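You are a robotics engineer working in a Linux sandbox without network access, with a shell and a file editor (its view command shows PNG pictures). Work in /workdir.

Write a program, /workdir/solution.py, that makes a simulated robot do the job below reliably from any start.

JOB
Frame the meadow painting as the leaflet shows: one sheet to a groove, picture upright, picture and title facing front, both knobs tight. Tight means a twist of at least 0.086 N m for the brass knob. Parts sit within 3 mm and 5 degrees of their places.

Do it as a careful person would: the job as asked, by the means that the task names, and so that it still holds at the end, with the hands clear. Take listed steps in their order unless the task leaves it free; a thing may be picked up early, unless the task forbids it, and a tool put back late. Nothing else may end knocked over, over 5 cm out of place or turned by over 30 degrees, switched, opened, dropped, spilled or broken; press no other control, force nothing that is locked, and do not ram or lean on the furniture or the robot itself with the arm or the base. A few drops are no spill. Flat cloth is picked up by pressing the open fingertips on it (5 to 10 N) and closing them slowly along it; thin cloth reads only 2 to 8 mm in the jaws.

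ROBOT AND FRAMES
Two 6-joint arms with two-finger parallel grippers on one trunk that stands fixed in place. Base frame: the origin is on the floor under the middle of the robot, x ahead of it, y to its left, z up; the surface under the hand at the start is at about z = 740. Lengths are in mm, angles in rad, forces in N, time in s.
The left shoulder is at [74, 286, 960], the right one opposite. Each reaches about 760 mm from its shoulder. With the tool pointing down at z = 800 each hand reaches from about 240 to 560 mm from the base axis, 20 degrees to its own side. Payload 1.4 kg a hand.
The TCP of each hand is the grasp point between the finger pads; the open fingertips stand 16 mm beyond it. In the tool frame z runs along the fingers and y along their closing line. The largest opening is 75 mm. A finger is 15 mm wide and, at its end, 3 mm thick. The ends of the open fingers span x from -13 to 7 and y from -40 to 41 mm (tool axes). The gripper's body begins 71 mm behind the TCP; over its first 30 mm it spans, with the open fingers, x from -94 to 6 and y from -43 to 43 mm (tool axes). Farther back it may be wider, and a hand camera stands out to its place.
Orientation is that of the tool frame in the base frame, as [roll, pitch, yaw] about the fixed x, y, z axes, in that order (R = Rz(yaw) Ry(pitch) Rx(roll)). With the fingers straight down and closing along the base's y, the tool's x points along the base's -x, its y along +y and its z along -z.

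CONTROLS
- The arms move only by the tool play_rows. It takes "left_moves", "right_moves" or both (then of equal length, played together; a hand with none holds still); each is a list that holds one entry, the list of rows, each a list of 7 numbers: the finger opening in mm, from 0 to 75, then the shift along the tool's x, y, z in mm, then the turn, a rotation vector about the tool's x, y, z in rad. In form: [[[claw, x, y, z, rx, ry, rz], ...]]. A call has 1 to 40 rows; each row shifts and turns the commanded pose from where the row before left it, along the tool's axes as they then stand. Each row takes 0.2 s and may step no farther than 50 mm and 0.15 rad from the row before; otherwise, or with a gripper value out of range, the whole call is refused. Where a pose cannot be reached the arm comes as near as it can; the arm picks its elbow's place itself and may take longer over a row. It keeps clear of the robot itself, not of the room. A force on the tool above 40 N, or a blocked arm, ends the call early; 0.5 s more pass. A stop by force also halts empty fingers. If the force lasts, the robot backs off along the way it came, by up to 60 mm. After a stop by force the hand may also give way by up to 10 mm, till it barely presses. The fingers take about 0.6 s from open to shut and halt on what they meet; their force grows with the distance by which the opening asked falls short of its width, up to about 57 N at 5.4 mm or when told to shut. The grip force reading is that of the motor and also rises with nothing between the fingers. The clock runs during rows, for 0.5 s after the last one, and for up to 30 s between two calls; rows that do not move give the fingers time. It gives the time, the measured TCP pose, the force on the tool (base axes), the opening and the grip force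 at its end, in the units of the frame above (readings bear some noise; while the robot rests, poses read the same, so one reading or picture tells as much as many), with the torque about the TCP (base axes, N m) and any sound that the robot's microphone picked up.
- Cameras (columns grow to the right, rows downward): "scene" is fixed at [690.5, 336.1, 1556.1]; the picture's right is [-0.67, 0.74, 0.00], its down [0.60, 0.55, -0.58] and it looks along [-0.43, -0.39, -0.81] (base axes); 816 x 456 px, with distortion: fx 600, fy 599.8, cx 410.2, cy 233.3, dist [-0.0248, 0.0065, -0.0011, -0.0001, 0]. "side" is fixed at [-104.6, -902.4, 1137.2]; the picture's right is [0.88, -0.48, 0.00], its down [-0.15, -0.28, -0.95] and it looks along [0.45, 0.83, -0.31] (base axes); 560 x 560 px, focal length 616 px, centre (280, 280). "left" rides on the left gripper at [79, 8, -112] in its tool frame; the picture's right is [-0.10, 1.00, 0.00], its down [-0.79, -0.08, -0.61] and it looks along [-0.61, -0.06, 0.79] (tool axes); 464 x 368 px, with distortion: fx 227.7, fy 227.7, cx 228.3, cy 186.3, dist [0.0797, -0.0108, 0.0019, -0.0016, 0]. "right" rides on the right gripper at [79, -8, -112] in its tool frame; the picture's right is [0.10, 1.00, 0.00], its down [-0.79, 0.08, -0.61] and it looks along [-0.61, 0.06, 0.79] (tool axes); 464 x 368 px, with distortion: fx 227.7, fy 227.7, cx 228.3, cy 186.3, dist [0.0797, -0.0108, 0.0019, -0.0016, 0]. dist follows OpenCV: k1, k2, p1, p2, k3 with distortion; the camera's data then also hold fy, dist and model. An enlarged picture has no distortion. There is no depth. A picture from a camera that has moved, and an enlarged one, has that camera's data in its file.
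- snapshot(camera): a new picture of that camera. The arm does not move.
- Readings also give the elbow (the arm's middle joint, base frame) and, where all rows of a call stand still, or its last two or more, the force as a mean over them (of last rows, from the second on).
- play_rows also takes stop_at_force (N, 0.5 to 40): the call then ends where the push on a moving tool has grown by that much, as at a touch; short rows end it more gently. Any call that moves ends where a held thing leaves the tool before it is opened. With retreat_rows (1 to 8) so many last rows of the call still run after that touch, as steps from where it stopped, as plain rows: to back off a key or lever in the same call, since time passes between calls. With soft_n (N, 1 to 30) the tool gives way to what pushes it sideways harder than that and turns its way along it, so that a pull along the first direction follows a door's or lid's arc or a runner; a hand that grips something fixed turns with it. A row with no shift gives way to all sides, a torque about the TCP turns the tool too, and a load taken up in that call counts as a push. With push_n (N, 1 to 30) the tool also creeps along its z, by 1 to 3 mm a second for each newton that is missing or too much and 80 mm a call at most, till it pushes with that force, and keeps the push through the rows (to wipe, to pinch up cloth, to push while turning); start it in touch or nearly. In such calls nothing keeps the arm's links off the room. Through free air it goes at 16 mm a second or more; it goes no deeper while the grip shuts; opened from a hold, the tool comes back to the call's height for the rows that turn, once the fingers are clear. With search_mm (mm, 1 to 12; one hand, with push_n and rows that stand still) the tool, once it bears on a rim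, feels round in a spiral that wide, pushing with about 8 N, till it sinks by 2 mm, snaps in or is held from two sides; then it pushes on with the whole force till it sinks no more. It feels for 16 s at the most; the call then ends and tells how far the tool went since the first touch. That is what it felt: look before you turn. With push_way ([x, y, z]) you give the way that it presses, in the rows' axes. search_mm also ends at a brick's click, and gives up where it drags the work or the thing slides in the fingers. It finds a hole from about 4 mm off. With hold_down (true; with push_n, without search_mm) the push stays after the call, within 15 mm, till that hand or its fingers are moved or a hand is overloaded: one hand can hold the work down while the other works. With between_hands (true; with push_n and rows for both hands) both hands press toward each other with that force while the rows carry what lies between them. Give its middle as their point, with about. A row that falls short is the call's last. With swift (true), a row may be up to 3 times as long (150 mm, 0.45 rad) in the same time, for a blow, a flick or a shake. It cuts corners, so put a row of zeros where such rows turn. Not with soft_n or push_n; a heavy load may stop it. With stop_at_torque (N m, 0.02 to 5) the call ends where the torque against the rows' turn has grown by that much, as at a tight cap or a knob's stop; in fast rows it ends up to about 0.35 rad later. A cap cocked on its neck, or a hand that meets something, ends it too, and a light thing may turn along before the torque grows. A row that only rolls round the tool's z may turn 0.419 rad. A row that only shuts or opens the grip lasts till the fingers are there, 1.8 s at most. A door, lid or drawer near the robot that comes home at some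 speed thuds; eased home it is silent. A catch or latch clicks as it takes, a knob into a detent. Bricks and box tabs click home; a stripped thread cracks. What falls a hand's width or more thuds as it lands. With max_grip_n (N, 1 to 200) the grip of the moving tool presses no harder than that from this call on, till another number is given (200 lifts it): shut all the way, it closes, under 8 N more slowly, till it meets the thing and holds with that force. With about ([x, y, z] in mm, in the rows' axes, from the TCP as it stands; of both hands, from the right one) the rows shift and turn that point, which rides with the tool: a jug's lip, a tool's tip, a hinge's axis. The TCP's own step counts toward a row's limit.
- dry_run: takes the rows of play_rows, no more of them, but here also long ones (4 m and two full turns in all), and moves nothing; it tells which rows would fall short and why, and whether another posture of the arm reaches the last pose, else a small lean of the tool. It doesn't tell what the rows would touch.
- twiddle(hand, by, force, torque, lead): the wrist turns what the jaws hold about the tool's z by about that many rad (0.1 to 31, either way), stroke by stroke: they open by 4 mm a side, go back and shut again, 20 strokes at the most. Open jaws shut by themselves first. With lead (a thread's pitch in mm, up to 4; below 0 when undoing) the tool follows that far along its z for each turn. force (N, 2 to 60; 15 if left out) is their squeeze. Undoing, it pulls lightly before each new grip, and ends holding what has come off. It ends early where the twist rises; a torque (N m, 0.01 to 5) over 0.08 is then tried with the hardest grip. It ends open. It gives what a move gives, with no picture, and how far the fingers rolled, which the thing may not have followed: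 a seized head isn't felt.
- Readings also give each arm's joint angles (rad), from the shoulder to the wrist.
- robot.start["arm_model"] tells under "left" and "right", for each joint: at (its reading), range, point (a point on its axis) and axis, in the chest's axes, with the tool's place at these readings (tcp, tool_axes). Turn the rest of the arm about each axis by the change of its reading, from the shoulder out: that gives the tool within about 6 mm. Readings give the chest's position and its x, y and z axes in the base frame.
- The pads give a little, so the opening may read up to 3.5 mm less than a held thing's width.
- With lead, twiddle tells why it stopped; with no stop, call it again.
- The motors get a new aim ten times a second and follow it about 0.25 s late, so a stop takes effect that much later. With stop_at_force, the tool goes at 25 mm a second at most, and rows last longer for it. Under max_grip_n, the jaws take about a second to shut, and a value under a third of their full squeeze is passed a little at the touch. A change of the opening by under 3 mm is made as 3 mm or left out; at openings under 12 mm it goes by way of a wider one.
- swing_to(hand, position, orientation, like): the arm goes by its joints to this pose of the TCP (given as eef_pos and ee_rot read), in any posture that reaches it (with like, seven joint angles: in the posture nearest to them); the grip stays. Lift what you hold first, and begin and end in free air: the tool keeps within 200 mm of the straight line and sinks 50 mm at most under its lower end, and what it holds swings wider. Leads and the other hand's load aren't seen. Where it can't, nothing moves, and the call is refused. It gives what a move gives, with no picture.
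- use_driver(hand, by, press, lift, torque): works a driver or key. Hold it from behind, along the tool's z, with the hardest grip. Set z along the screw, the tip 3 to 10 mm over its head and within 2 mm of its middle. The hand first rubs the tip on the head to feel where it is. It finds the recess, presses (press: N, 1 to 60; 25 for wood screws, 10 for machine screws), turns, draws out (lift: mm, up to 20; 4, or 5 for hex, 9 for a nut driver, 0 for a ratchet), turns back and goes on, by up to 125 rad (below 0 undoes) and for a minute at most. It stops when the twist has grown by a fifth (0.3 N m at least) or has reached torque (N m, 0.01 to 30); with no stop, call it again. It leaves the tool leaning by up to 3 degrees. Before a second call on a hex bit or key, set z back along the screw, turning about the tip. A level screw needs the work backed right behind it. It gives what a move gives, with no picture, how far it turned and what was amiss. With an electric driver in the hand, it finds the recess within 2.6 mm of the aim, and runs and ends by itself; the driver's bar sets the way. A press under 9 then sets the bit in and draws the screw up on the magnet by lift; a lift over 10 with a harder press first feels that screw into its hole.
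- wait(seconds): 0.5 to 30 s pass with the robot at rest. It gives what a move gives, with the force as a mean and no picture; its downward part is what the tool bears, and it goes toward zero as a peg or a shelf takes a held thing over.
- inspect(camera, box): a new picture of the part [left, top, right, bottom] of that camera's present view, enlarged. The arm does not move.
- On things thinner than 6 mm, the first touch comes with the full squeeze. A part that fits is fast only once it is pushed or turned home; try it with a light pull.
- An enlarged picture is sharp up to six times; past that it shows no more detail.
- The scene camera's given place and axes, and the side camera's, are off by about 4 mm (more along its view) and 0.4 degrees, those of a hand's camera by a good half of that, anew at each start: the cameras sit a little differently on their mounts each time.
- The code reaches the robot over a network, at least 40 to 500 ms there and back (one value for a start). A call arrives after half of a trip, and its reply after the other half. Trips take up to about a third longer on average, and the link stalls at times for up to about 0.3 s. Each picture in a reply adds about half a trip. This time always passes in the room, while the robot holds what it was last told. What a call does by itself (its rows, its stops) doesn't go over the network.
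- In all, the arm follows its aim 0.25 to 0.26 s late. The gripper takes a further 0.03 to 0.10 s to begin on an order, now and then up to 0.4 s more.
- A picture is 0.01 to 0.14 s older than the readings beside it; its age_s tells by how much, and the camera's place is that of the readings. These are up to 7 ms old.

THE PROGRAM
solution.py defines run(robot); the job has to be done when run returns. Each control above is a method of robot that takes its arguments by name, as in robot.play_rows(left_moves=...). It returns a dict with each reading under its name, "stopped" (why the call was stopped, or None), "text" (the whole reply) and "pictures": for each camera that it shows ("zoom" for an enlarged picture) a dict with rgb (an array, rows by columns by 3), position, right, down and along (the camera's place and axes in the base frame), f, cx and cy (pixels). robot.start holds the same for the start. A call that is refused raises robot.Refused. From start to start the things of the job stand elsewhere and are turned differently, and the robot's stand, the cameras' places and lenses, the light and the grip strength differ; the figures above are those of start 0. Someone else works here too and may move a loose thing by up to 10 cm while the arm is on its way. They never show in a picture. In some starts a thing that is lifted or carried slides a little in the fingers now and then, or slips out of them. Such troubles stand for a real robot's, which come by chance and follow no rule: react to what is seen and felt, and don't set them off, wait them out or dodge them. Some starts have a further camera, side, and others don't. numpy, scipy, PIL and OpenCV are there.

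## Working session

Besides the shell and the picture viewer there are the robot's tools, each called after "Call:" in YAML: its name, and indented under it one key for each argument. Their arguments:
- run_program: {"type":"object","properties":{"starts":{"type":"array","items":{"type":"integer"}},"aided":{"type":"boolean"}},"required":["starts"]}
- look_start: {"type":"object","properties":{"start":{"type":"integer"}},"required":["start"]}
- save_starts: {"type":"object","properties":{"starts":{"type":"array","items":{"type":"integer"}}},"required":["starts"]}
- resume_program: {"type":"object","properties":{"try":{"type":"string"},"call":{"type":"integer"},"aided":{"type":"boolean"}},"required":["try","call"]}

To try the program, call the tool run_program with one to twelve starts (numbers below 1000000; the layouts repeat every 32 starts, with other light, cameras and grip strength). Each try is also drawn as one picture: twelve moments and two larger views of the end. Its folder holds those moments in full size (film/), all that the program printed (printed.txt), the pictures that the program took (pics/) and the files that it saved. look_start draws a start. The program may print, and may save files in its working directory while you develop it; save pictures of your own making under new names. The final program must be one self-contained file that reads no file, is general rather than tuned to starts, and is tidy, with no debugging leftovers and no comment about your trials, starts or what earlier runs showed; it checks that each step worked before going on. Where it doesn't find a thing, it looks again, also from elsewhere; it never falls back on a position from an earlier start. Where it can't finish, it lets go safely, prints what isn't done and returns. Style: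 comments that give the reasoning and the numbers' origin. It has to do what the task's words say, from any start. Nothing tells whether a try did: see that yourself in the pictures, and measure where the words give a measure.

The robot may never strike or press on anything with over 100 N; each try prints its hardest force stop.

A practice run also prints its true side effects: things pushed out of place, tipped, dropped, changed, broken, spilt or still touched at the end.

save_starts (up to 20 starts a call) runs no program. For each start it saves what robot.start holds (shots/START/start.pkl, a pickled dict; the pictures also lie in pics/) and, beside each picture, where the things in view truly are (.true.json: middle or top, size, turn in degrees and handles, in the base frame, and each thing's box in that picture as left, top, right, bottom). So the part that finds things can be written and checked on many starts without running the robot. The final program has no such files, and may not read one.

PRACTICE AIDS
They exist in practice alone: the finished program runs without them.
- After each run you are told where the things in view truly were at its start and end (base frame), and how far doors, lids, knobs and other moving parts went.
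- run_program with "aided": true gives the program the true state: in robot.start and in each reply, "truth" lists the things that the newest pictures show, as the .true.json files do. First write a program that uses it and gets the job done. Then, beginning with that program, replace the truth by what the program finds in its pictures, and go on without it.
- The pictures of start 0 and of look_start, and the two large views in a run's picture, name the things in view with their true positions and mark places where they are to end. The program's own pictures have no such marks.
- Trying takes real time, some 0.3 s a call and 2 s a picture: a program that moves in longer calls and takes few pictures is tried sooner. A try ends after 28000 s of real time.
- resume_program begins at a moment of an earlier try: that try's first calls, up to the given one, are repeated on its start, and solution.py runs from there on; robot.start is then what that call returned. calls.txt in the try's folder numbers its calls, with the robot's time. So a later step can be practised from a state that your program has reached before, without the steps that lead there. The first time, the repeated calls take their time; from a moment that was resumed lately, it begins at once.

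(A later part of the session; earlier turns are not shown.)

```bash
cd /workdir; cat dev/src/f_bench.py
```

```text
# ---------------------------------------------------------------------------
# What is known of the bench, and planning on it
# ---------------------------------------------------------------------------

BACK_OFF = 32.0  # the hand comes to a part, and leaves it, by this far along its fingers
LIFT = 32.0  # enough to draw any part out of its slot
GOOD = 0.45  # an ease from which on a move has all the room that it needs
BEADS = {name: shape.beads() for name, shape in SHAPES.items()}


class Trouble(Exception):
    """A step did not go as planned."""


class Bench:
    """Each thing's pose is kept in the frame of its holder: the table (None), another thing or a hand."""

    def __init__(self, start):
        self.arms = {hand: Arm(start, hand) for hand in HANDS}
        self.poses, self.holder = {}, {}
        self.margin = 12.0  # kept from everything on the way
        self.random = np.random.default_rng(0)

    def imagine(self):
        """A copy in which things can be moved for trial."""
        other = copy.copy(self)
        other.poses, other.holder = dict(self.poses), dict(self.holder)
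        return other

    def chain(self, name):
        return [] if name is None else self.chain(self.holder.get(name)) + [name]

    def pose(self, name):
        first, *rest = self.chain(name)
        return (self.arms[first].pose() if first in HANDS else self.poses[first]) @ place(self.poses, rest)

    def put(self, name, pose, holder=None):
        self.poses[name], self.holder[name] = rigid(pose), holder

    def things(self, holder):
        return [name for name in self.holder if self.holder[name] == holder]

    def other(self, arm):
        return self.arms[HANDS[arm.hand == HANDS[0]]]

    # Keeping clear -----------------------------------------------------------

    def tool_balls(self, arm):
        """The balls of the hand and of what it holds."""
        balls = [hand_balls(arm.opening)]
        for name in self.things(arm.hand):
            balls.append(np.c_[carry(self.poses[name], BEADS[name]), np.zeros(len(BEADS[name]))])
        return np.concatenate(balls)

    def company(self, arm, postures=None):
        """The balls of an arm as it stands, or at these postures, for the other arm to keep off."""
        middles, radii = arm.balls(arm.joints[None] if postures is None else postures, self.tool_balls(arm))
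        return middles.reshape(-1, 3), np.tile(radii, len(middles))

    def clearance(self, arm, joints, tool_balls, ignore=(), company=None):
        """For each posture, the least distance from the things, from the arm's own links and from the company."""
        if len(joints) > 150:  # in portions, to spare memory
            return np.concatenate([self.clearance(arm, part, tool_balls, ignore, company)
                                   for part in np.array_split(joints, len(joints) // 100)])
        middles, radii = arm.balls(joints, tool_balls)
        outer, tool = slice(6, None), slice(len(arm.limbs), None)  # the first six balls stay high above the bench
        gaps = [SURROUNDINGS.gap(middles[:, outer]) - radii[outer]]
        for name in self.holder:
            if name not in ignore and self.chain(name)[0] not in HANDS:
                gaps.append(SHAPES[name].gap(carry(inv(self.pose(name)), middles[:, outer])) - radii[outer])
        gaps += [np.linalg.norm(middles[:, tool] - middles[:, k, None], axis=2) - radii[tool] - radii[k] for k in range(6)]
        if company is not None:
            gaps.append(between(middles, *company) - radii)
        return np.min([gap.min(axis=1) for gap in gaps], axis=0)

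    def path(self, arm, goal):
        """Postures from the present one to the goal, with free straight ways between them: a lazy road map."""
        balls, company = self.tool_balls(arm), self.company(self.other(arm))
        ends = np.array([arm.joints, goal])
        tight = self.clearance(arm, ends, balls, company=company)
        if not tight[1] > -1:
            return None

        def free(a, b):
            way = np.linspace(a, b, int(np.linalg.norm((a - b) * LEVERS) / 10) + 3)
            # At its ends the way is closer to things than the margin, and has to draw away from them.
            need = np.minimum((tight - 1.5 + 0.12 * cdist(way * LEVERS, ends * LEVERS)).min(axis=1), self.margin)
            return all((self.clearance(arm, way[k::3], balls, company=company) > need[k::3]).all() for k in (1, 0, 2))

        if free(*ends):
            return ends
        for count in (150, 400, 1000):
            nodes = np.r_[ends, self.stops(arm, ends, count)]
            nodes = nodes[np.r_[True, True, self.clearance(arm, nodes[2:], balls, company=company) > self.margin]]
            # The power makes short, likely free edges cheaper than long ones.
            lengths, known = cdist(nodes * LEVERS, nodes * LEVERS) ** 1.4, set()
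            for _ in range(count):
                before = dijkstra(lengths, indices=0, return_predecessors=True)[1]
                if before[1] < 0:
                    break
                route = [1]
                while route[0] != 0:
                    route.insert(0, before[route[0]])
                for a, b in zip(route, route[1:]):
                    if (a, b) not in known and not free(nodes[a], nodes[b]):
                        lengths[a, b] = lengths[b, a] = 0
                        break
                    known.add((a, b))
                else:
                    for k in range(len(route) - 2, 0, -1):
                        if free(nodes[route[k - 1]], nodes[route[k + 1]]):
                            del route[k]
                    return nodes[route]
        return None

    def stops(self, arm, ends, count):
        """Postures to pass through: some above and beside the ends, some scattered about the line between them."""
        near = frame(np.tile(np.eye(3), (count, 1, 1)), self.random.normal((0, 0, 50), 40, (count, 3)))
        near = arm.solve(near @ arm.pose(ends)[self.random.integers(2, size=count)])
        wide = ends[0] + self.random.random((2 * count, 1)) * (ends[1] - ends[0])
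        wide += self.random.normal(0, 0.45, wide.shape) * self.random.random((2 * count, 1))
        stops = np.r_[near[:count // 3], wide]
        return stops[arm.room(stops) > 0.05][:count]

    # Choosing holds ----------------------------------------------------------

    def ease(self, arm, name, way, grasps):
        """How well each grasp does for a part that goes this way: 1 with room to spare, below 0 not at all.

        At the way's last pose the hand also has to come or leave along its fingers.
        """
        steps = [pose @ grasps.tools for pose in way]
        steps += [steps[-1] @ shift(z=-BACK_OFF * part) for part in (0.5, 1)]
        joints = arm.solve(np.concatenate(steps)).reshape(len(steps), -1, 6)
        ease = np.minimum(arm.room(joints).min(axis=0) / 0.2 - 0.15, 1)
        for width in np.unique(grasps.widths[ease > 0]):
            pick = (ease > 0) & (grasps.widths == width)
            gap = self.clearance(arm, joints[:, pick].reshape(-1, 6), hand_balls(open_width(name, width)), [name])
            # Fingertips come within two or three millimetres of a top or a neighbour in most holds.
            ease[pick] = np.minimum(ease[pick], 0.5 + gap.reshape(len(steps), -1).min(axis=0) / 2)
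        return ease

    def taking(self, arm, name, pose=None, grasps=None):
        pose = self.pose(name) if pose is None else pose
        return self.ease(arm, name, [shift(z=LIFT) @ pose, pose], grasps or GRASPS[name])

    def fitting(self, arm, name, grasps=None):
        """Ease of each grasp (columns) for putting the part in its place by each of its ways (rows)."""
        grasps = grasps or GRASPS[name]
        return np.array([np.where(grasps.fits, self.ease(arm, name, self.pose("foot") @ way, grasps), -1) for way in ways(name)])

    def stroke(self, name):
        """The longest clockwise turn of a knob on its stud: its length in degrees, the arm, the grasp at its start."""
        best, seat = (0, None, None), self.pose("foot") @ SEATS[name]
        for arm, hold in itertools.product(self.arms.values(), STROKE_HOLDS):
            turned = Grasps(frame(rot(np.arange(0, -360, -10)[:, None] * DEG * Z)) @ hold.tools, *np.tile([hold.widths, [0], [1]], 36))
            free = self.ease(arm, name, [shift(z=THREAD) @ seat, shift(z=1.5) @ seat], turned) > 0.3
            joints = arm.solve(seat @ turned.tools)
            linked = free & np.roll(free, -1) & (np.abs(joints - np.roll(joints, -1, axis=0)).max(axis=1) < 0.5)
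            runs = [np.argmin(np.r_[np.roll(linked, -k), False]) for k in range(36)]
            # The holds come with the most upright first; past half a turn, a longer stroke is no reason to lean more.
            best = max(best, (min(10 * max(runs), 180), arm, turned[np.argmax(runs)]), key=lambda plan: plan[0])
        return best

    def best_hold(self, name, pose=None):
        """Ease, arm and grasp with which one hand takes the part and puts it in its place."""
        return self.choose(name, {arm: np.minimum(self.taking(arm, name, pose), self.fitting(arm, name).max(axis=0))
                                  for arm in self.arms.values()})

    def choose(self, name, eases):
        grasps = GRASPS[name]
        arm = max(eases, key=lambda arm: merit(eases[arm], grasps).max())
        best = merit(eases[arm], grasps).argmax()
        return eases[arm][best], arm, grasps[best]

    def meeting(self, name, giver, holds, eases):
        """Plan a hand-over from one of these holds: its ease, the hold, the other hand's grasp, the part's pose."""
        taker, grasps, best = self.other(giver), GRASPS[name], (-1, None, None, None)
        fitting = self.fitting(taker, name).max(axis=0)
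        pairs = np.add.outer(merit(eases, holds), merit(fitting, grasps))
        order = zip(*np.unravel_index(np.argsort(-pairs, axis=None), pairs.shape))
        apart_enough = ((a, b) for a, b in order if min(eases[a], fitting[b]) > 0 and hands_gap(name, holds[a], grasps[b]) > 6)
        for a, b in itertools.islice(apart_enough, 12):
            ease, pose = self.mid_air(name, giver, holds[a], grasps[b])
            best = max(best, (min(ease, eases[a], fitting[b]), holds[a], grasps[b], pose), key=lambda plan: plan[0])
            if best[0] > GOOD:
                break
        return best

    def mid_air(self, name, giver, hold, grasp, count=4000):
        """Ease and pose of a place for the part, between the arms and above the things, where both holds are in reach."""
        taker, middle = self.other(giver), (hold.tools[0, :3, 3] + grasp.tools[0, :3, 3]) / 2
        turns = Rotation.random(count, random_state=self.random).as_matrix()
        poses = frame(turns, self.random.uniform((270, -130, 960), (450, 130, 1130), (count, 3)) - turns @ middle)
        joints = [np.array([arm.solve(poses @ held.tools[0] @ shift(z=-back)) for back in (0, BACK_OFF)])
                  for arm, held in ((giver, hold), (taker, grasp))]
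        room = np.minimum(giver.room(joints[0]), taker.room(joints[1])).min(axis=0)
        beads = np.c_[carry(inv(hold.tools[0]), BEADS[name]), np.zeros(len(BEADS[name]))]
        wide = [hand_balls(open_width(name, held.widths[0])) for held in (hold, grasp)]
        for k in np.argsort(-room)[:30]:
            if room[k] < 0.05:
                break
            limbs, radii = giver.balls(joints[0][:1, k], wide[0][:0])
            theirs, sizes = taker.balls(joints[1][:1, k], wide[1][:0])
            gaps = [self.clearance(giver, joints[0][:, k], np.r_[wide[0], beads], [name], (theirs[0], sizes)),
                    self.clearance(taker, joints[1][:, k], wide[1], [name], (limbs[0], radii))]
            if np.min(gaps) > 20:
                return room[k] / 0.2 - 0.15, poses[k]
        return -1, None

    def stopover(self, name, arm, holds, eases):
        """Plan to stand the part on the table so that it can be taken anew: ease, the hold, the part's pose."""
        known = [carry(self.pose(base), SHAPES[base].corners)[:, :2] for base in ("foot", "board", "rack")]
        # Only the table between these three is known to be there.
        rim, best = ConvexHull(np.concatenate(known)).equations, (-1, None, None)
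        stand = TABLE_Z + (DEPTHS[name] if name in ("title block", "bottom rail") else 0)
        spots = self.random.uniform(self.pose("foot")[:2, 3] - 300, self.pose("foot")[:2, 3] + 300, (4000, 2))
        spots = spots[(spots @ rim[:, :2].T + rim[:, 2]).max(axis=1) < 0]
        tops = [(x, y, self.pose("board")[2, 3] + stand - TABLE_Z) for x, y, _ in carry(self.pose("board"), BOARD_SPOTS)]
        for x, y, z in [(x, y, stand) for x, y in spots[:250]] + tops * 8:
            pose = level(x, y, z, self.random.uniform(-180, 180))
            beads = carry(shift(z=12) @ pose, BEADS[name])
            if min(SHAPES[thing].gap(carry(inv(self.pose(thing)), beads)).min()
                   for thing in self.holder if thing != name) < 10:
                continue
            setting = np.minimum(eases, self.taking(arm, name, pose, holds))
            pick = merit(setting, holds).argmax()
            if setting[pick] > max(best[0], 0):
                best = max(best, (min(setting[pick], self.best_hold(name, pose)[0]), holds[pick], pose), key=lambda plan: plan[0])
                if best[0] > GOOD:
                    break
        return best

    def first_hold(self, name):
        """Ease, arm and grasp to take a part with: straight to its place if that is easy, else by way of a change of grip."""
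        plans = [self.best_hold(name)]
        taking = {arm: self.taking(arm, name) for arm in self.arms.values()}
        for change in (self.meeting, self.stopover)[name in SMALL:2 if name not in POSTS + SHEETS else 1]:
            for arm in sorted(taking, key=lambda arm: -taking[arm].max()):
                if max(plan[0] for plan in plans) < GOOD and taking[arm].max() > 0:
                    ease, hold = change(name, arm, GRASPS[name], taking[arm])[:2]
                    # A change of grip is a risk of its own.
                    plans.append((ease - 0.15 * (ease < GOOD), arm, hold))
        return max(plans, key=lambda plan: plan[0])

    # Choosing where to look from ---------------------------------------------

    def lookouts(self, arm, target, distances, company, count=5000):
        """Free postures, with the camera's pose, at which the target shows above the fingers in the picture."""
        draw = self.random.uniform
        up, around = np.arcsin(draw(0.3, 1, count)), draw(0, 2 * np.pi, count)
        sight = -np.c_[np.cos(up) * np.cos(around), np.cos(up) * np.sin(around), np.sin(up)]
        ray = unit(np.c_[draw(-0.3, 0.3, count), draw(-0.45, -0.25, count), np.ones(count)])
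        onto = unit(np.cross(ray, sight)) * np.arccos((ray * sight).sum(axis=1))[:, None]
        eyes = target - sight * draw(*distances, (count, 1))
        cameras = frame(rot(sight * draw(-np.pi, np.pi, (count, 1))) @ rot(onto), eyes)
        joints = arm.solve(cameras @ inv(arm.camera()))
        keep = arm.room(joints) > 0.08
        keep[keep] = self.clearance(arm, joints[keep], self.tool_balls(arm), company=company) > self.margin + 8
        return joints[keep], cameras[keep]

    def screens(self, arm, apart_from=()):
        """All that may hide something from this arm's camera, each as shape and chain."""
        other, limbs = self.other(arm), Shape()
        middles, radii = other.balls(other.joints[None], hand_balls(other.opening)[-6:])
        for middle, radius in zip(middles[0], radii):
            limbs.ball(middle, radius)
        return ([(SHAPES[name], self.chain(name)) for name in self.holder if name not in (*apart_from, "clear pane")]
                + [(hand_shape(each.opening), [each.hand]) for each in self.arms.values()] + [(limbs, [])])


def between(points, middles, radii):
    """Distance of each point from the nearest of these balls."""
    gaps = np.full(points.shape[:-1], np.inf)
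    for size in np.unique(np.ceil(radii / 3)):
        pick = np.ceil(radii / 3) == size
        gaps = np.minimum(gaps, cKDTree(middles[pick]).query(points, distance_upper_bound=200)[0] - radii[pick].max())
    return gaps


def merit(eases, grasps):
    return np.minimum(eases, 0.7) - 0.12 * grasps.costs - 10 * (eases <= 0)


def hands_gap(name, hold, grasp):
    """Distance between two hands on one part, also while one of them comes or leaves with its fingers open."""
    balls = [hand_balls(open_width(name, held.widths[0])) for held in (hold, grasp)]
    gaps = []
    for backs in ((0, 0), (0, BACK_OFF), (BACK_OFF, 0)):
        a, b = (carry(held.tools[0] @ shift(z=-back), its[:, :3]) for held, back, its in zip((hold, grasp), backs, balls))
        gaps.append((cdist(a, b) - balls[0][:, 3:] - balls[1][:, 3]).min())
        if gaps[-1] < 0:
            break
    return min(gaps)
```

```bash
cd /workdir; cat dev/src/g_worker.py
```

```text
# ---------------------------------------------------------------------------
# Moving and looking
# ---------------------------------------------------------------------------

HAND_DOUBT = spread(1.5, 0.3)  # what the fitted flaws leave of a hand's error
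DOWN = turn(Y, 180)
PARKED = {"left": shift(235, 400, 1015) @ DOWN, "right": shift(235, -430, 1015) @ DOWN}


def lying(mm, degrees):
    """The doubt about a thing that stands on the table."""
    return spread((mm, mm, 0), (0, 0, degrees))


class Worker(Bench):
    """The bench together with the robot that works on it."""

    def __init__(self, robot):
        super().__init__(robot.start)
        self.robot, self.reply = robot, robot.start

    def note(self, reply):
        self.reply = reply
        for hand, arm in self.arms.items():
            arm.joints, arm.opening = arm.inverse(arm.reading(reply))[0], round(reply[hand + "_gripper_width"])

    def play(self, arm, aims, **limits):
        """Command these poses, a row each."""
        for first in range(0, len(aims), 40):
            rows = []
            for aim in aims[first:first + 40]:
                # The robot rounds a row to 0.1 mm and 0.01 degrees; counting on from that keeps it from adding up.
                step = untwist(inv(arm.aim) @ aim)
                rows.append([float(arm.claw), *step[:3].round(1).tolist(), *((step[3:] / DEG).round(2) * DEG).tolist()])
                arm.aim = arm.aim @ twist(np.array(rows[-1][1:]))
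            self.note(self.robot.play_rows(**{arm.hand + "_moves": [rows]}, **limits))
            if self.reply["stopped"] or apart(arm.aim, arm.reading(self.reply))[0] > 30:
                arm.aim, arm.goal, arm.trim = arm.reading(self.reply), arm.joints, np.zeros(3)
                raise Trouble(f"the {arm.hand} hand was stopped: {self.reply['stopped'] or 'it fell short'}")

    def follow(self, arm, postures, stride=32.0, **limits):
        """Go through the postures in rows of `stride` mm at most, and of 0.13 rad, which is near the limit."""
        way = [arm.inverse(arm.aim)[0]]
        for posture in postures:
            fine = arm.forward(np.linspace(way[-1], posture, 9))
            steps = untwist(inv(fine[:-1]) @ fine[1:]) * 8
            rows = max(np.linalg.norm(steps[:, :3], axis=1).max() / stride,
                       np.linalg.norm(steps[:, 3:], axis=1).max() / min(0.13, stride / 100))
            way += list(np.linspace(way[-1], posture, int(rows) + 2)[1:])
        self.play(arm, arm.forward(np.array(way[1:])), **limits)

    def glide(self, arm, *poses, stride=10.0, **limits):
        """Take the tool along straight lines through these true poses."""
        way = [arm.pose(arm.goal)]
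        for pose in poses:
            far, angle = apart(way[-1], pose)
            count = int(max(far / stride, angle / 5)) + 1
            way += [blend(way[-1], pose, (k + 1) / count) for k in range(count)]
        postures = arm.solve(shift(*arm.trim) @ np.array(way[1:]))
        if arm.room(postures).min() < -0.02:
            raise Trouble(f"the {arm.hand} hand cannot reach there")
        arm.goal = arm.solve(poses[-1])[0]
        self.follow(arm, postures, 1.5 * stride, **limits)

    def settle(self, arm, pose, tolerance, point=(0, 0, 0), run_up=(), rounds=6):
        """Glide to the pose and trim the command till the readings put that point of the tool where it belongs.

        Friction holds the joints back by up to 2 mm against the way they go, so a run-up in the direction of the
        move that follows makes the trim hold good for that move.
        """
        miss = np.zeros(3)
        for _ in range(rounds):
            # The joints stick and slip by about a millimetre, so the whole miss would overshoot.
            arm.trim = np.clip(arm.trim + 0.7 * miss, -10, 10)
            self.glide(arm, *run_up, pose, stride=4)
            miss = carry(pose, point) - carry(arm.pose(), point)
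            if np.linalg.norm(miss * (1, 1, 0.5)) < tolerance:  # height matters least
                return
            if np.linalg.norm(miss + arm.trim) > 13:
                raise Trouble(f"something is in the way of the {arm.hand} hand")

    def relax(self, arm):
        """Command the hand to where it is, so that it no longer presses."""
        arm.trim = np.zeros(3)
        self.glide(arm, arm.pose(), stride=4)

    def go(self, arm, posture):
        """Go to a posture round all things, if there is a way."""
        route = self.path(arm, posture)
        if route is not None:
            arm.slack, arm.trim, arm.goal = np.eye(4), np.zeros(3), posture
            # The arm trails its command and would cut corners, so it rests for a row at each.
            self.follow(arm, np.repeat(route[1:], 2, axis=0))
        return route is not None

    def park(self, arm):
        home = arm.inverse(PARKED[arm.hand])[0]
        return np.abs(home - arm.joints).max() < 0.05 or self.go(arm, home)

    def travel(self, arm, posture):
        """Go to a posture. The other hand is sent home if it is in the way."""
        if not (self.go(arm, posture) or (self.park(self.other(arm)) and self.go(arm, posture))):
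            raise Trouble(f"no free way for the {arm.hand} hand")

    def make_way(self, arm, tools):
        """Send the other hand home if it is near any of these poses of the tool."""
        other = self.other(arm)
        postures = arm.solve(np.array(tools))
        if arm.room(postures).min() < 0:
            raise Trouble(f"the {arm.hand} hand cannot reach there")
        middles, radii = self.company(arm, postures)
        if (between(middles, *self.company(other)) - radii).min() < 25:
            self.park(other)

    def set_claw(self, arm, opening, rows=4, **limits):
        arm.claw = opening
        self.play(arm, np.array([arm.aim] * rows), **limits)

    # Looking -----------------------------------------------------------------

    def picture(self, arm, focus=None):
        """A picture from the arm's camera, enlarged on the points of the focus if they fill little of it."""
        (f, middle, size), box = arm.lens, None
        if focus is not None:
            seen = carry(inv(arm.pose() @ arm.camera()), focus)
            pixels = middle + f * seen[:, :2] / np.maximum(seen[:, 2:], 1)
            low, high = np.clip(pixels.min(axis=0) - 12, 0, size), np.clip(pixels.max(axis=0) + 12, 0, size)
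            # Past four times, the edges are wider than the fit's reach.
            half = size * np.clip(((high - low) / size).max(), 0.25, 1) / 2
            middle = np.clip((low + high) / 2, half, size - half)
            box = [int(edge) for edge in (*(middle - half), *(middle + half))] if half[0] < 0.42 * size[0] else None
        if box:
            picture = Picture(self.robot.inspect(camera=arm.hand, box=box)["pictures"]["zoom"])
        else:
            picture = Picture(self.robot.snapshot(camera=arm.hand)["pictures"][arm.hand])
        # The arm creeps on after a move; the picture's own place is the newest reading.
        arm.joints = arm.inverse(picture.pose @ inv(arm.eye))[0]
        return picture

    def view(self, arm, picture, names):
        bodies = {name: (SHAPES[name], self.chain(name)) for name in names}
        return View(picture, [arm.hand, arm.camera()], bodies, self.screens(arm, names))

    def all_poses(self):
        return {**self.poses, **{hand: arm.pose() for hand, arm in self.arms.items()}}

    def look(self, arms, doubts, focus=None, beside=()):
        """Fit the doubted things, and those `beside` them, to new pictures. Nothing is taken over yet."""
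        views = [self.view(arm, self.picture(arm, focus), [*doubts, *beside]) for arm in arms]
        hands = {arm.hand: HAND_DOUBT for arm in arms}
        near, wide = (Fit(self.all_poses(), {**{name: scale * doubt for name, doubt in doubts.items()}, **hands}, views).solve()
                      for scale in (1, 3))
        # Things slip and get pushed, so they are also sought farther off; that needs clearly better evidence.
        return wide if wide.score() > near.score() + 3 else near

    def believe(self, fit):
        for name in fit.free:
            if name in HANDS:
                arm = self.arms[name]
                arm.slack = rigid(fit[name] @ inv(fit.prior[name]) @ arm.slack)
            else:
                self.poses[name] = fit[name]

    def watch(self, arm, points, company=None, across=None, anew=False):
        """Take the arm's camera to where it sees most of the points, best with the direction `across` in the picture.

        With `anew`, a view that differs from the present one is preferred.
        """
        target = points.mean(axis=0)
        joints, cameras = self.lookouts(arm, target, (170, 400), company or self.company(self.other(arm)))
        if not len(joints):
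            return False
        sights, far = unit(target - cameras[:, :3, 3]), np.linalg.norm(target - cameras[:, :3, 3], axis=1)
        # Steep views show no heights, flat ones no holes.
        worth = -np.linalg.norm((joints - arm.joints) * LEVERS, axis=1) / 4000 - far / 400 - np.abs(sights[:, 2] + 0.65)
        worth -= 0 if across is None else np.abs(sights @ across)
        worth += anew * np.minimum(np.linalg.norm(sights - unit(target - (arm.pose() @ arm.camera())[:3, 3]), axis=1), 0.5) * 2
        best, poses = np.argsort(-worth)[:80], self.all_poses()
        screens = self.screens(arm)
        for k in best:
            poses[arm.hand] = cameras[k] @ inv(arm.camera())
            seen = carry(inv(cameras[k]), points)
            hidden = (np.abs(seen[:, :2]) > (0.9, 0.72) * seen[:, 2:]).any(axis=1)  # the picture's rim
            for shape, chain in screens:
                to_body = inv(place(poses, chain))
                hidden |= shape.hides(carry(to_body, points), carry(to_body, cameras[k, :3, 3]))
            worth[k] -= 3 * hidden.mean()
        return any(self.go(arm, joints[k]) for k in best[np.argsort(-worth[best])][:5])

    # Finding the arms' flaws -------------------------------------------------

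    def survey(self, views=9):
        """Look at the three large things from postures that differ as much as they can, and fit the flaws to that."""
        bases, sightings = ("foot", "board", "rack"), []
        self.margin = 35.0  # until then the hands may be 5 degrees and 20 mm from their readings
        for arm in self.arms.values():
            company = self.company(self.other(arm))
            choice = np.concatenate([self.lookouts(arm, self.pose(base)[:3, 3], (210, 380), company)[0] for base in bases])
            been = [arm.joints]
            while len(been) <= views and len(choice):
                novelty = cdist(choice, been).min(axis=1)
                # The first looks stay close to home, while little is known.
                pick = novelty.argmin() if len(been) == 1 else np.argsort(-novelty)[len(choice) // (4 * len(been))]
                posture, choice = choice[pick], np.delete(choice, pick, axis=0)
                if not self.go(arm, posture):
                    continue
                been.append(posture)
                sightings += self.sight(arm, bases, spread(9, 3) if sum(s[0] is arm for s in sightings) < 6 else spread(3, 1))
                self.fit_flaws(bases, sightings)
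            self.park(arm)
            if sum(s[0] is arm for s in sightings) < 6:
                raise Trouble(f"the {arm.hand} camera did not recognise the bench")
        self.margin = 12.0

    def family(self, base):
        """A thing and the parts on it that show firm edges; the sheets lean in their slots."""
        return [base] + [name for name in self.things(base) if name not in SHEETS]

    def sight(self, arm, bases, doubt):
        """For each large thing in a new picture: arm, joints, its name, the camera's pose from it, and that pose's weight."""
        picture, sightings = self.picture(arm), []
        view = self.view(arm, picture, [name for base in bases for name in self.family(base)])
        whole = Fit(self.all_poses(), {arm.hand: doubt, **dict.fromkeys(bases, lying(2, 0.7))}, [view]).solve()
        for base in bases:
            views = [self.view(arm, picture, self.family(base))]
            fit = Fit(whole.poses(), {arm.hand: spread(5, 1.5)}, views).refine(views)
            if sum(fit.count.values()) > 45 and fit.support[base] > 0.4:
                covariance = fit.root(arm.hand) @ fit.root(arm.hand).T + spread(0.3, 0.07) ** 2
                sightings.append((arm, arm.joints, base, inv(fit[base]) @ fit[arm.hand] @ arm.camera(),
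                                  np.linalg.inv(np.linalg.cholesky(covariance))))
        return sightings

    def fit_flaws(self, bases, sightings):
        """Least squares on both arms' flaws and the places of the large things."""
        if not sightings:
            return
        size, loose = FLAWS.size, lying(8, 3)[:, [0, 1, 5]]

        def unpack(z):
            flaws = {hand: FLAWS + FLAW_SPREAD * z[k * size:(k + 1) * size].reshape(FLAWS.shape) for k, hand in enumerate(HANDS)}
            return flaws, {base: self.poses[base] @ twist(loose @ part) for base, part in zip(bases, z[2 * size:].reshape(-1, 3))}

        def misses(z):
            (flaws, poses), found = unpack(z), [z]
            for hand, arm in self.arms.items():
                mine = [s[1:] for s in sightings if s[0] is arm]
                if mine:
                    joints, names, cameras, weights = zip(*mine)
                    seen = np.array([poses[name] for name in names]) @ np.array(cameras) @ inv(arm.eye @ twist(flaws[hand][4]))
                    miss = np.einsum("nij,nj->ni", weights, untwist(inv(seen) @ arm.model(np.array(joints), flaws[hand])))
                    # A wrong sighting, or one of a thing that was moved, loses its say.
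                    found.append((miss / (1 + (miss ** 2).sum(axis=1, keepdims=True) / 15) ** 0.35).ravel())
            return np.concatenate(found)

        known = [np.divide(arm.flaws - FLAWS, FLAW_SPREAD, out=np.zeros_like(FLAWS), where=FLAW_SPREAD > 0) for arm in self.arms.values()]
        flaws, poses = unpack(least_squares(misses, np.r_[np.ravel(known), np.zeros(3 * len(bases))], max_nfev=12).x)
        self.poses.update(poses)
        for hand, arm in self.arms.items():
            arm.flaws = flaws[hand]
```

```bash
cd /workdir; cat dev/src/i_job.py
```

```text
# ---------------------------------------------------------------------------
# Taking, handing over and fitting the parts
# ---------------------------------------------------------------------------

AWAY = shift(z=-BACK_OFF)
POST_DOUBT = spread((0.3, 0.3, 0.1), (0.4, 0.2, 0.7))  # an upright has 0.4 mm of play in its mortise


class Fitter(Worker):

    def __init__(self, robot):
        super().__init__(robot)
        self.grasp = {}  # with which each part was last taken

    def hold(self, name):
        """The present hold on a part, as a list of one grasp."""
        return Grasps(inv(self.poses[name]), self.grasp[name].widths, 0, self.grasp[name].fits)

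    def slide(self, name, scale=1.0):
        """The doubt about a held part: flat pads let it slide along them and turn about their closing line."""
        hold = inv(self.poses[name])
        turns, zero = hold[:3, :3], np.zeros((3, 3))
        adjoint = np.block([[turns, np.cross(np.eye(3), hold[:3, 3]) @ turns], [zero, turns]])
        return adjoint @ spread((2 * scale, 0.7, 2 * scale), (0.4, 2 * scale, 0.5))

    def loose(self, name):
        """The doubts about a part that is not in a hand, and about what it stands on."""
        holder = self.holder[name]
        if holder is None:
            return {name: lying(2.5, 1) if name == "foot" else spread((3, 3, 1), (2, 2, 3))}
        if name in SHEETS:
            # The fingers set a sheet upright as they shut, so its lean does not matter.
            return {holder: lying(2, 0.6)}
        return {holder: lying(2, 0.6), name: POST_DOUBT if name in POSTS else lying(2, 2)}

    def take(self, arm, name, grasp):
        tool, width = grasp.tools[0], grasp.widths[0]
        start = self.pose(name) @ tool
        self.make_way(arm, [start @ AWAY, start, shift(z=LIFT) @ start])
        self.set_claw(arm, open_width(name, width))
        self.travel(arm, arm.solve(start @ AWAY)[0])
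        doubts = self.loose(name)
        fit = self.look([arm], doubts, beside=self.family(self.holder[name]) if self.holder[name] else ())
        self.believe(fit)
        self.close_on(arm, name, grasp)
        if name != "foot":
            self.glide(arm, shift(z=LIFT) @ arm.pose(arm.goal), stride=5)

    def close_on(self, arm, name, grasp):
        target = self.pose(name) @ grasp.tools[0]
        self.settle(arm, target @ shift(z=-0.8 * BACK_OFF), 1.5, run_up=[target @ AWAY])
        self.settle(arm, target, 1.0, rounds=3)
        pose = self.pose(name)
        self.set_claw(arm, 0, max_grip_n=200)
        if not -4.5 < arm.opening - grasp.widths[0] < 2.5:
            raise Trouble(f"the {arm.hand} hand missed the {name}")
        # The pads centre the part between them and turn its faces their way.
        off = untwist(inv(arm.pose()) @ pose @ grasp.tools[0]) * (1, 0, 1, 0, 1, 0)
        self.put(name, twist(off) @ inv(grasp.tools[0]), arm.hand)
        self.grasp[name] = grasp

    def let_go(self, arm, name, holder, room=75):
        pose, width = self.pose(name), self.grasp[name].widths[0]
        self.set_claw(arm, min(open_width(name, width), width + room))
        self.put(name, pose if holder is None else inv(self.pose(holder)) @ pose, holder)
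        self.glide(arm, arm.pose(arm.goal) @ AWAY, stride=6)

    def hand_over(self, giver, name, grasp, pose):
        taker = self.other(giver)
        self.travel(giver, giver.solve(pose @ inv(self.poses[name]))[0])
        self.set_claw(taker, open_width(name, grasp.widths[0]))
        self.travel(taker, taker.solve(self.pose(name) @ grasp.tools[0] @ AWAY)[0])
        self.believe(self.look([giver, taker], {name: self.slide(name)}))
        width = self.grasp[name].widths[0]
        self.close_on(taker, name, grasp)
        self.set_claw(giver, open_width(name, width))
        self.glide(giver, giver.pose(giver.goal) @ AWAY, stride=6)

    def site(self, name):
        """The foot's pose; for what goes on top of the uprights, shifted and turned as their tops are."""
        foot = self.pose("foot")
        if name in POSTS + ["bottom rail", "title block"]:
            return foot
        tops = np.array([carry(self.poses[post], (0, 0, POST_HEIGHT)) for post in POSTS])
        middle = tops[KNOBS.index(name)] - SEATS[name][:3, 3] + (FRAME_X, 0, 0) if name in KNOBS else tops.mean(axis=0)
        across = np.arctan2(*(tops[1] - tops[0])[:2]) / DEG
        return foot @ level(*middle[:2], 0, 0 if name in KNOBS else -across) @ shift(-FRAME_X)

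    def frame_doubts(self):
        return {"foot": lying(2, 0.7), **{name: POST_DOUBT for name in POSTS if self.holder[name] == "foot"}}

    def mouth(self, name):
        """Points round the opening that the part goes into, in the foot's frame."""
        x, y, z = SEATS[name][:3, 3]
        if name in POSTS + ["bottom rail", "title block"]:
            return np.array([(x + a, y + b, 0) for a in (-15, 15) for b in (-35, 35)])
        return np.array([(FRAME_X + a, b, POST_HEIGHT + c) for a in (-16, 16) for c in (2, 30)
                         for b in ((y - 12, y + 12) if name in KNOBS else (-POST_Y, -45, 45, POST_Y))])

    def line_up(self, arm, name, way, anew=False):
        """Bring the part to where it waits, and the other hand's camera to where it can watch."""
        tools = self.site(name) @ way @ inv(self.poses[name])
        tools = np.r_[tools, tools[-1:] @ AWAY]
        self.make_way(arm, tools)
        self.travel(arm, arm.solve(tools[0])[0])
        focus = self.focus(name)
        # The two cameras should look from different sides; a sheet has to be seen by its face.
        across = self.pose("foot")[:3, 1] if name in SHEETS else unit(focus.mean(axis=0) - (arm.pose() @ arm.camera())[:3, 3])
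        self.watch(self.other(arm), focus, self.company(arm, arm.solve(tools)), across, anew)
        self.measure(arm, name)

    def focus(self, name):
        """Points on the opening and on the held part's lower end."""
        beads = carry(self.pose(name), BEADS[name])
        beads = beads[beads[:, 2] < beads[:, 2].min() + 60]
        return np.r_[carry(self.pose("foot"), self.mouth(name)), beads[::len(beads) // 24 + 1]]

    def measure(self, arm, name):
        """Fit the held part and the frame in both cameras."""
        self.believe(self.look([arm, self.other(arm)], {**self.frame_doubts(), name: self.slide(name)}, self.focus(name), self.rails()))

    def steer(self, arm, name, *poses, **how):
        """Take the held part through these poses in the frame of its site."""
        self.glide(arm, *(self.site(name) @ np.array(poses) @ inv(self.poses[name])), **how)

    def aim_at(self, arm, name, pose, point, onward=-Z):
        """Bring that point of the part to where it is at this pose, ready to go onward, till the cameras confirm it."""
        for _ in range(4):
            start, end = self.site(name) @ np.array([shift(*-7 * onward) @ pose, pose]) @ inv(self.poses[name])
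            self.settle(arm, end, 0.6, carry(self.poses[name], point), [start])
            self.measure(arm, name)
            miss = carry(inv(self.site(name)) @ self.pose(name), point) - carry(pose, point)
            if np.linalg.norm(np.cross(miss, onward)) < 0.8 and abs(miss @ onward) < 2:
                return

    def lag(self, arm, onward=-Z):
        """How far the hand stays short of where it was sent, along a direction in the foot's frame."""
        return (arm.pose(arm.goal) - arm.pose())[:3, 3] @ self.pose("foot")[:3, :3] @ onward

    def above(self, name):
        """Height of a part over its seat."""
        return (inv(self.pose("foot")) @ self.pose(name))[2, 3] - SEATS[name][2, 3]

    def insert(self, arm, name, way):
        """Lower a part with tenons or holes into its seat. Their chamfers catch it from 1.9 mm off."""
        depth, end = DEPTHS[name], way[-1]
        seat = shift(z=SEATS[name][2, 3] - end[2, 3]) @ end
        tip, travel = (0, 0, 0 if name in KNOBS + ["top rail"] else -depth), depth - (end - seat)[2, 3]
        for attempt in range(3):
            self.aim_at(arm, name, shift(z=depth + 3) @ seat, tip)
            # The arm gives 2 mm for each newton, so going past the rim or the seat only presses lightly.
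            self.steer(arm, name, shift(z=depth - 7) @ seat, stride=2)
            if self.above(name) < depth - 2:
                if travel > 4:
                    self.steer(arm, name, shift(z=-4) @ end, stride=2.5)
                self.measure(arm, name)
                if self.above(name) < depth - travel + 1.7:
                    return self.steer(arm, name, shift(z=-1) @ end)
            self.steer(arm, name, way[0], stride=4)
            self.line_up(arm, name, way, anew=True)
        raise Trouble(f"the {name} did not go in")

    def thread(self, arm, name, mouth, gate, width):
        """Get a part in between the uprights, where it has less than 1 mm of room a side.

        It goes in by one corner, which then pushes its upright aside. At the pose `mouth` the part's leading edge
        lies along the y of the `gate`, and it goes on against the gate's z.
        """
        def tipped(side, out, height, degrees=4):
            corner = side * width / 2
            return gate @ shift(0, corner + side * out, height) @ turn(X, -degrees * side) @ shift(0, -corner) @ inv(gate) @ mouth

        def room(side):
            return arm.room(arm.solve(self.site(name) @ tipped(side, -2.5, 4) @ inv(self.poses[name])))[0]

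        side, onward = max((-1, 1), key=room), -gate[:3, 2]
        self.steer(arm, name, tipped(side, 0, 12, 0))
        self.aim_at(arm, name, tipped(side, -2.5, 4), carry(inv(mouth) @ gate, (0, side * width / 2, 0)), onward)
        for pose in (tipped(side, -2.5, -4.5), None):
            if pose is None:
                self.steer(arm, name, tipped(side, 2.5, -4.5), tipped(side, 2.5, -12), tipped(side, 2, -20, 1), stride=2)
            else:
                self.steer(arm, name, pose, stride=2)
            if self.lag(arm, onward) > (6 if pose is None else 3.5):
                return False
        return True

    def fit_sheet(self, arm, name, way):
        mouth = shift(z=DEPTHS[name]) @ SEATS[name]
        for _ in range(4):
            if self.thread(arm, name, mouth, mouth, SHEET_WIDTH):
                self.steer(arm, name, shift(z=-28) @ mouth, stride=2)
                self.measure(arm, name)
                corners = carry(inv(self.site(name)) @ self.pose(name), [(0, y, 0) for y in span(0, SHEET_WIDTH)])
                if np.abs(corners[:, 0] - mouth[0, 3]).max() < 0.45 * GROOVE_PITCH and corners[:, 2].max() < mouth[2, 3] - 15:
                    break
            self.steer(arm, name, shift(z=6) @ mouth, way[1], way[0], stride=4)
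            self.line_up(arm, name, way, anew=True)
        else:
            raise Trouble(f"the {name} did not get into its grooves")
        tips = carry(self.site(name) @ way[-1] @ inv(self.poses[name]), [(-6, 0, 16), (6, 0, 16)])[:, 2].min()
        # However the sheet sits in the fingers, their tips stop just above the sheets that are in.
        self.steer(arm, name, shift(z=FOOT_Z + RAIL_FLOOR + SHEET_HEIGHT + 3.5 - tips) @ way[-1], stride=7)
        if self.lag(arm) > 6:
            raise Trouble(f"the {name} sticks in its grooves")

    def fit_rail(self, arm, name, way):
        corners = carry(way[1], SHAPES[name].corners)
        lead = corners[corners[:, 0].argmax()]
        gate = shift(FRAME_X - 16, 0, lead[2]) @ turn(Y, -90)
        for _ in range(4):
            if self.thread(arm, name, shift(FRAME_X - 16 - lead[0]) @ way[1], gate, RAIL_LENGTH):
                break
            self.steer(arm, name, way[0], stride=4)
            self.line_up(arm, name, way, anew=True)
        else:
            raise Trouble(f"the {name} did not get in between the uprights")
        self.steer(arm, name, way[1], shift(z=12) @ way[-1], stride=3)
        self.aim_at(arm, name, shift(z=5) @ way[-1], (0, 0, -RAIL_TENON))
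        self.steer(arm, name, shift(z=-1) @ way[-1], stride=2)
        self.set_claw(arm, open_width(name, 32))
        # The front finger follows the rail up to where its front face belongs, which pushes the tenon into the slot.
        tool = inv(self.pose("foot")) @ arm.pose()
        tip = min(carry(tool, [(0, side * arm.opening / 2, 16) for side in (-1, 1)]), key=lambda tip: tip[0])
        self.glide(arm, *(self.pose("foot") @ shift(x, 0, 7 - tip[2]) @ tool for x in (2, FRAME_X - 14 - tip[0])), stride=1.5)

    def fit_part(self, arm, name):
        way = ways(name)[self.fitting(arm, name, self.hold(name))[:, 0].argmax()]
        self.line_up(arm, name, way)
        (self.fit_sheet if name in SHEETS else self.fit_rail if name == "bottom rail" else self.insert)(arm, name, way)
        self.let_go(arm, name, "foot", 14)
        self.poses[name] = SEATS[name] @ (FLIP if way[-1][1, 1] * SEATS[name][1, 1] < 0 else np.eye(4))
        if name in KNOBS:
            self.poses[name] = shift(z=THREAD) @ self.poses[name]
        doubts = {**self.frame_doubts(), name: spread((2, 1, 3), (1, 5 if name == "bottom rail" else 1, 1))}
        self.believe(self.look([arm, self.other(arm)], doubts, carry(self.pose(name), BEADS[name]), self.rails(name)))

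    def rails(self, apart_from=None):
        return [name for name in self.things("foot") if name.endswith("rail") and name != apart_from]

    # The knobs ---------------------------------------------------------------

    def knob_gap(self, arm, name):
        """Look at a knob on its stud; how far it stands above the top rail."""
        doubts = {"foot": lying(2, 0.7), name: spread((0.3, 0.3, 1), (0.5, 0.5, 0))}
        self.believe(self.look([arm], doubts, carry(self.pose(name), 3 * BEADS[name]), ["top rail"]))
        return self.poses[name][2, 3] - self.poses["top rail"][2, 3] - TOP_HEIGHT

    def screw(self, name):
        """Run a knob down with a grip so light that it slips at the stop; then tighten it with a firmer one."""
        length, arm, grasp = self.stroke(name)
        if length < 40:
            raise Trouble(f"no hand can turn the {name}")
        wide = open_width(name, grasp.widths[0])

        def tool(degrees):
            # Toward the end the fingertips stay up, clear of the rail.
            place_ = shift(*self.poses[name][:2, 3], max(self.poses[name][2, 3] - 0.5, TOP_Z + 2))
            return self.pose("foot") @ place_ @ turn(Z, -degrees) @ grasp.tools[0]

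        def swing(start, end):
            self.glide(arm, *map(tool, np.linspace(start, end, int(abs(end - start) / 5) + 1)[1:]))

        def twist_at(grip):
            """Mean torque about the vertical in a short stroke, with this grip or with none."""
            if grip:
                self.set_claw(arm, 0, max_grip_n=grip)
            torques = []
            for start in range(0, 40, 8):
                swing(start, start + 8)
                torques.append(self.reply[arm.hand + "_ft_torque"][2])
            self.set_claw(arm, wide)
            swing(40, 0)
            return np.mean(torques)

        self.make_way(arm, [tool(0) @ AWAY, *map(tool, range(0, length + 1, 30))])
        self.set_claw(arm, wide)
        self.travel(arm, arm.solve(tool(0) @ AWAY)[0])
        gap = self.knob_gap(arm, name)
        self.settle(arm, tool(0) @ shift(z=-15), 1.2)
        for _ in range(12):
            self.settle(arm, tool(0), 1.2)
            gap = self.knob_gap(arm, name)
            if gap < 0.35:
                break
            self.settle(arm, tool(0), 1.2)
            for _ in range(int(min(gap + 0.2, 1.0) / PITCH * 360 / length) + 1):
                self.set_claw(arm, 0, max_grip_n=12)
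                swing(0, length)
                self.set_claw(arm, wide)
                swing(length, 0)
        friction = twist_at(0)
        for grip in (36, 36, 36, 36, 45, 45, 200, 200, 200, 200):
            if twist_at(grip) - friction > 0.14:
                break
            self.knob_gap(arm, name)
            self.settle(arm, tool(0), 1.2)
        else:
            raise Trouble(f"the {name} does not get tight")
        self.glide(arm, tool(0) @ AWAY, stride=6)

    # The foot ----------------------------------------------------------------

    def draw_foot(self, goal):
        """Slide the foot to that place, lifted just enough to take most of its weight."""
        way = [shift(z=2) @ blend(self.pose("foot"), goal, part) for part in (0, 0.25, 0.5, 0.75, 1)]
        ease, arm, grasp = self.choose("foot", {arm: np.minimum(self.taking(arm, "foot"), self.ease(arm, "foot", way, GRASPS["foot"]))
                                                for arm in self.arms.values()})
        if ease <= 0:
            raise Trouble("no way to take the foot")
        self.take(arm, "foot", grasp)
        hold = inv(self.poses["foot"])
        # Under the foot's weight the hand sags by about 6 mm, and friction holds it back by about as much.
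        beyond = shift(*5 * unit(goal[:3, 3] - self.pose("foot")[:3, 3])) @ goal @ hold
        self.glide(arm, shift(z=10) @ arm.pose(arm.goal), shift(z=10) @ beyond, beyond, stride=4)
        self.relax(arm)
        self.let_go(arm, "foot", None)
        self.put("foot", level(*self.pose("foot")[:2, 3], FOOT_Z, heading(self.pose("foot"))))
        self.believe(self.look([arm], {"foot": lying(3, 2)}))

    def do(self, name):
        for _ in range(6):
            holder = self.holder[name]
            if holder not in HANDS:
                ease, arm, grasp = self.first_hold(name)
                if ease <= 0:
                    raise Trouble(f"no way to take the {name}")
                self.take(arm, name, grasp)
                continue
            arm, hold = self.arms[holder], self.hold(name)
            direct = self.fitting(arm, name, hold).max()
            if direct < GOOD - 0.15:
                if name not in SMALL:
                    ease, _, grasp, pose = self.meeting(name, arm, hold, np.ones(1))
                    if ease > max(direct, 0):
                        self.hand_over(arm, name, grasp, pose)
                        continue
                if name not in POSTS + SHEETS:
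                    ease, _, pose = self.stopover(name, arm, hold, np.ones(1))
                    if ease > max(direct, 0):
                        self.set_down(arm, name, pose)
                        continue
            self.fit_part(arm, name)
            return name in KNOBS and self.screw(name)

    def set_down(self, arm, name, pose):
        tool = pose @ inv(self.poses[name])
        self.make_way(arm, [shift(z=LIFT) @ tool, tool, tool @ AWAY])
        self.travel(arm, arm.solve(shift(z=LIFT) @ tool)[0])
        self.believe(self.look([arm], {name: self.slide(name)}))
        tool = pose @ inv(self.poses[name])
        self.settle(arm, shift(z=5) @ tool, 1)
        self.glide(arm, shift(z=-1.5) @ tool, stride=2)
        self.let_go(arm, name, None)
        self.put(name, pose)
```

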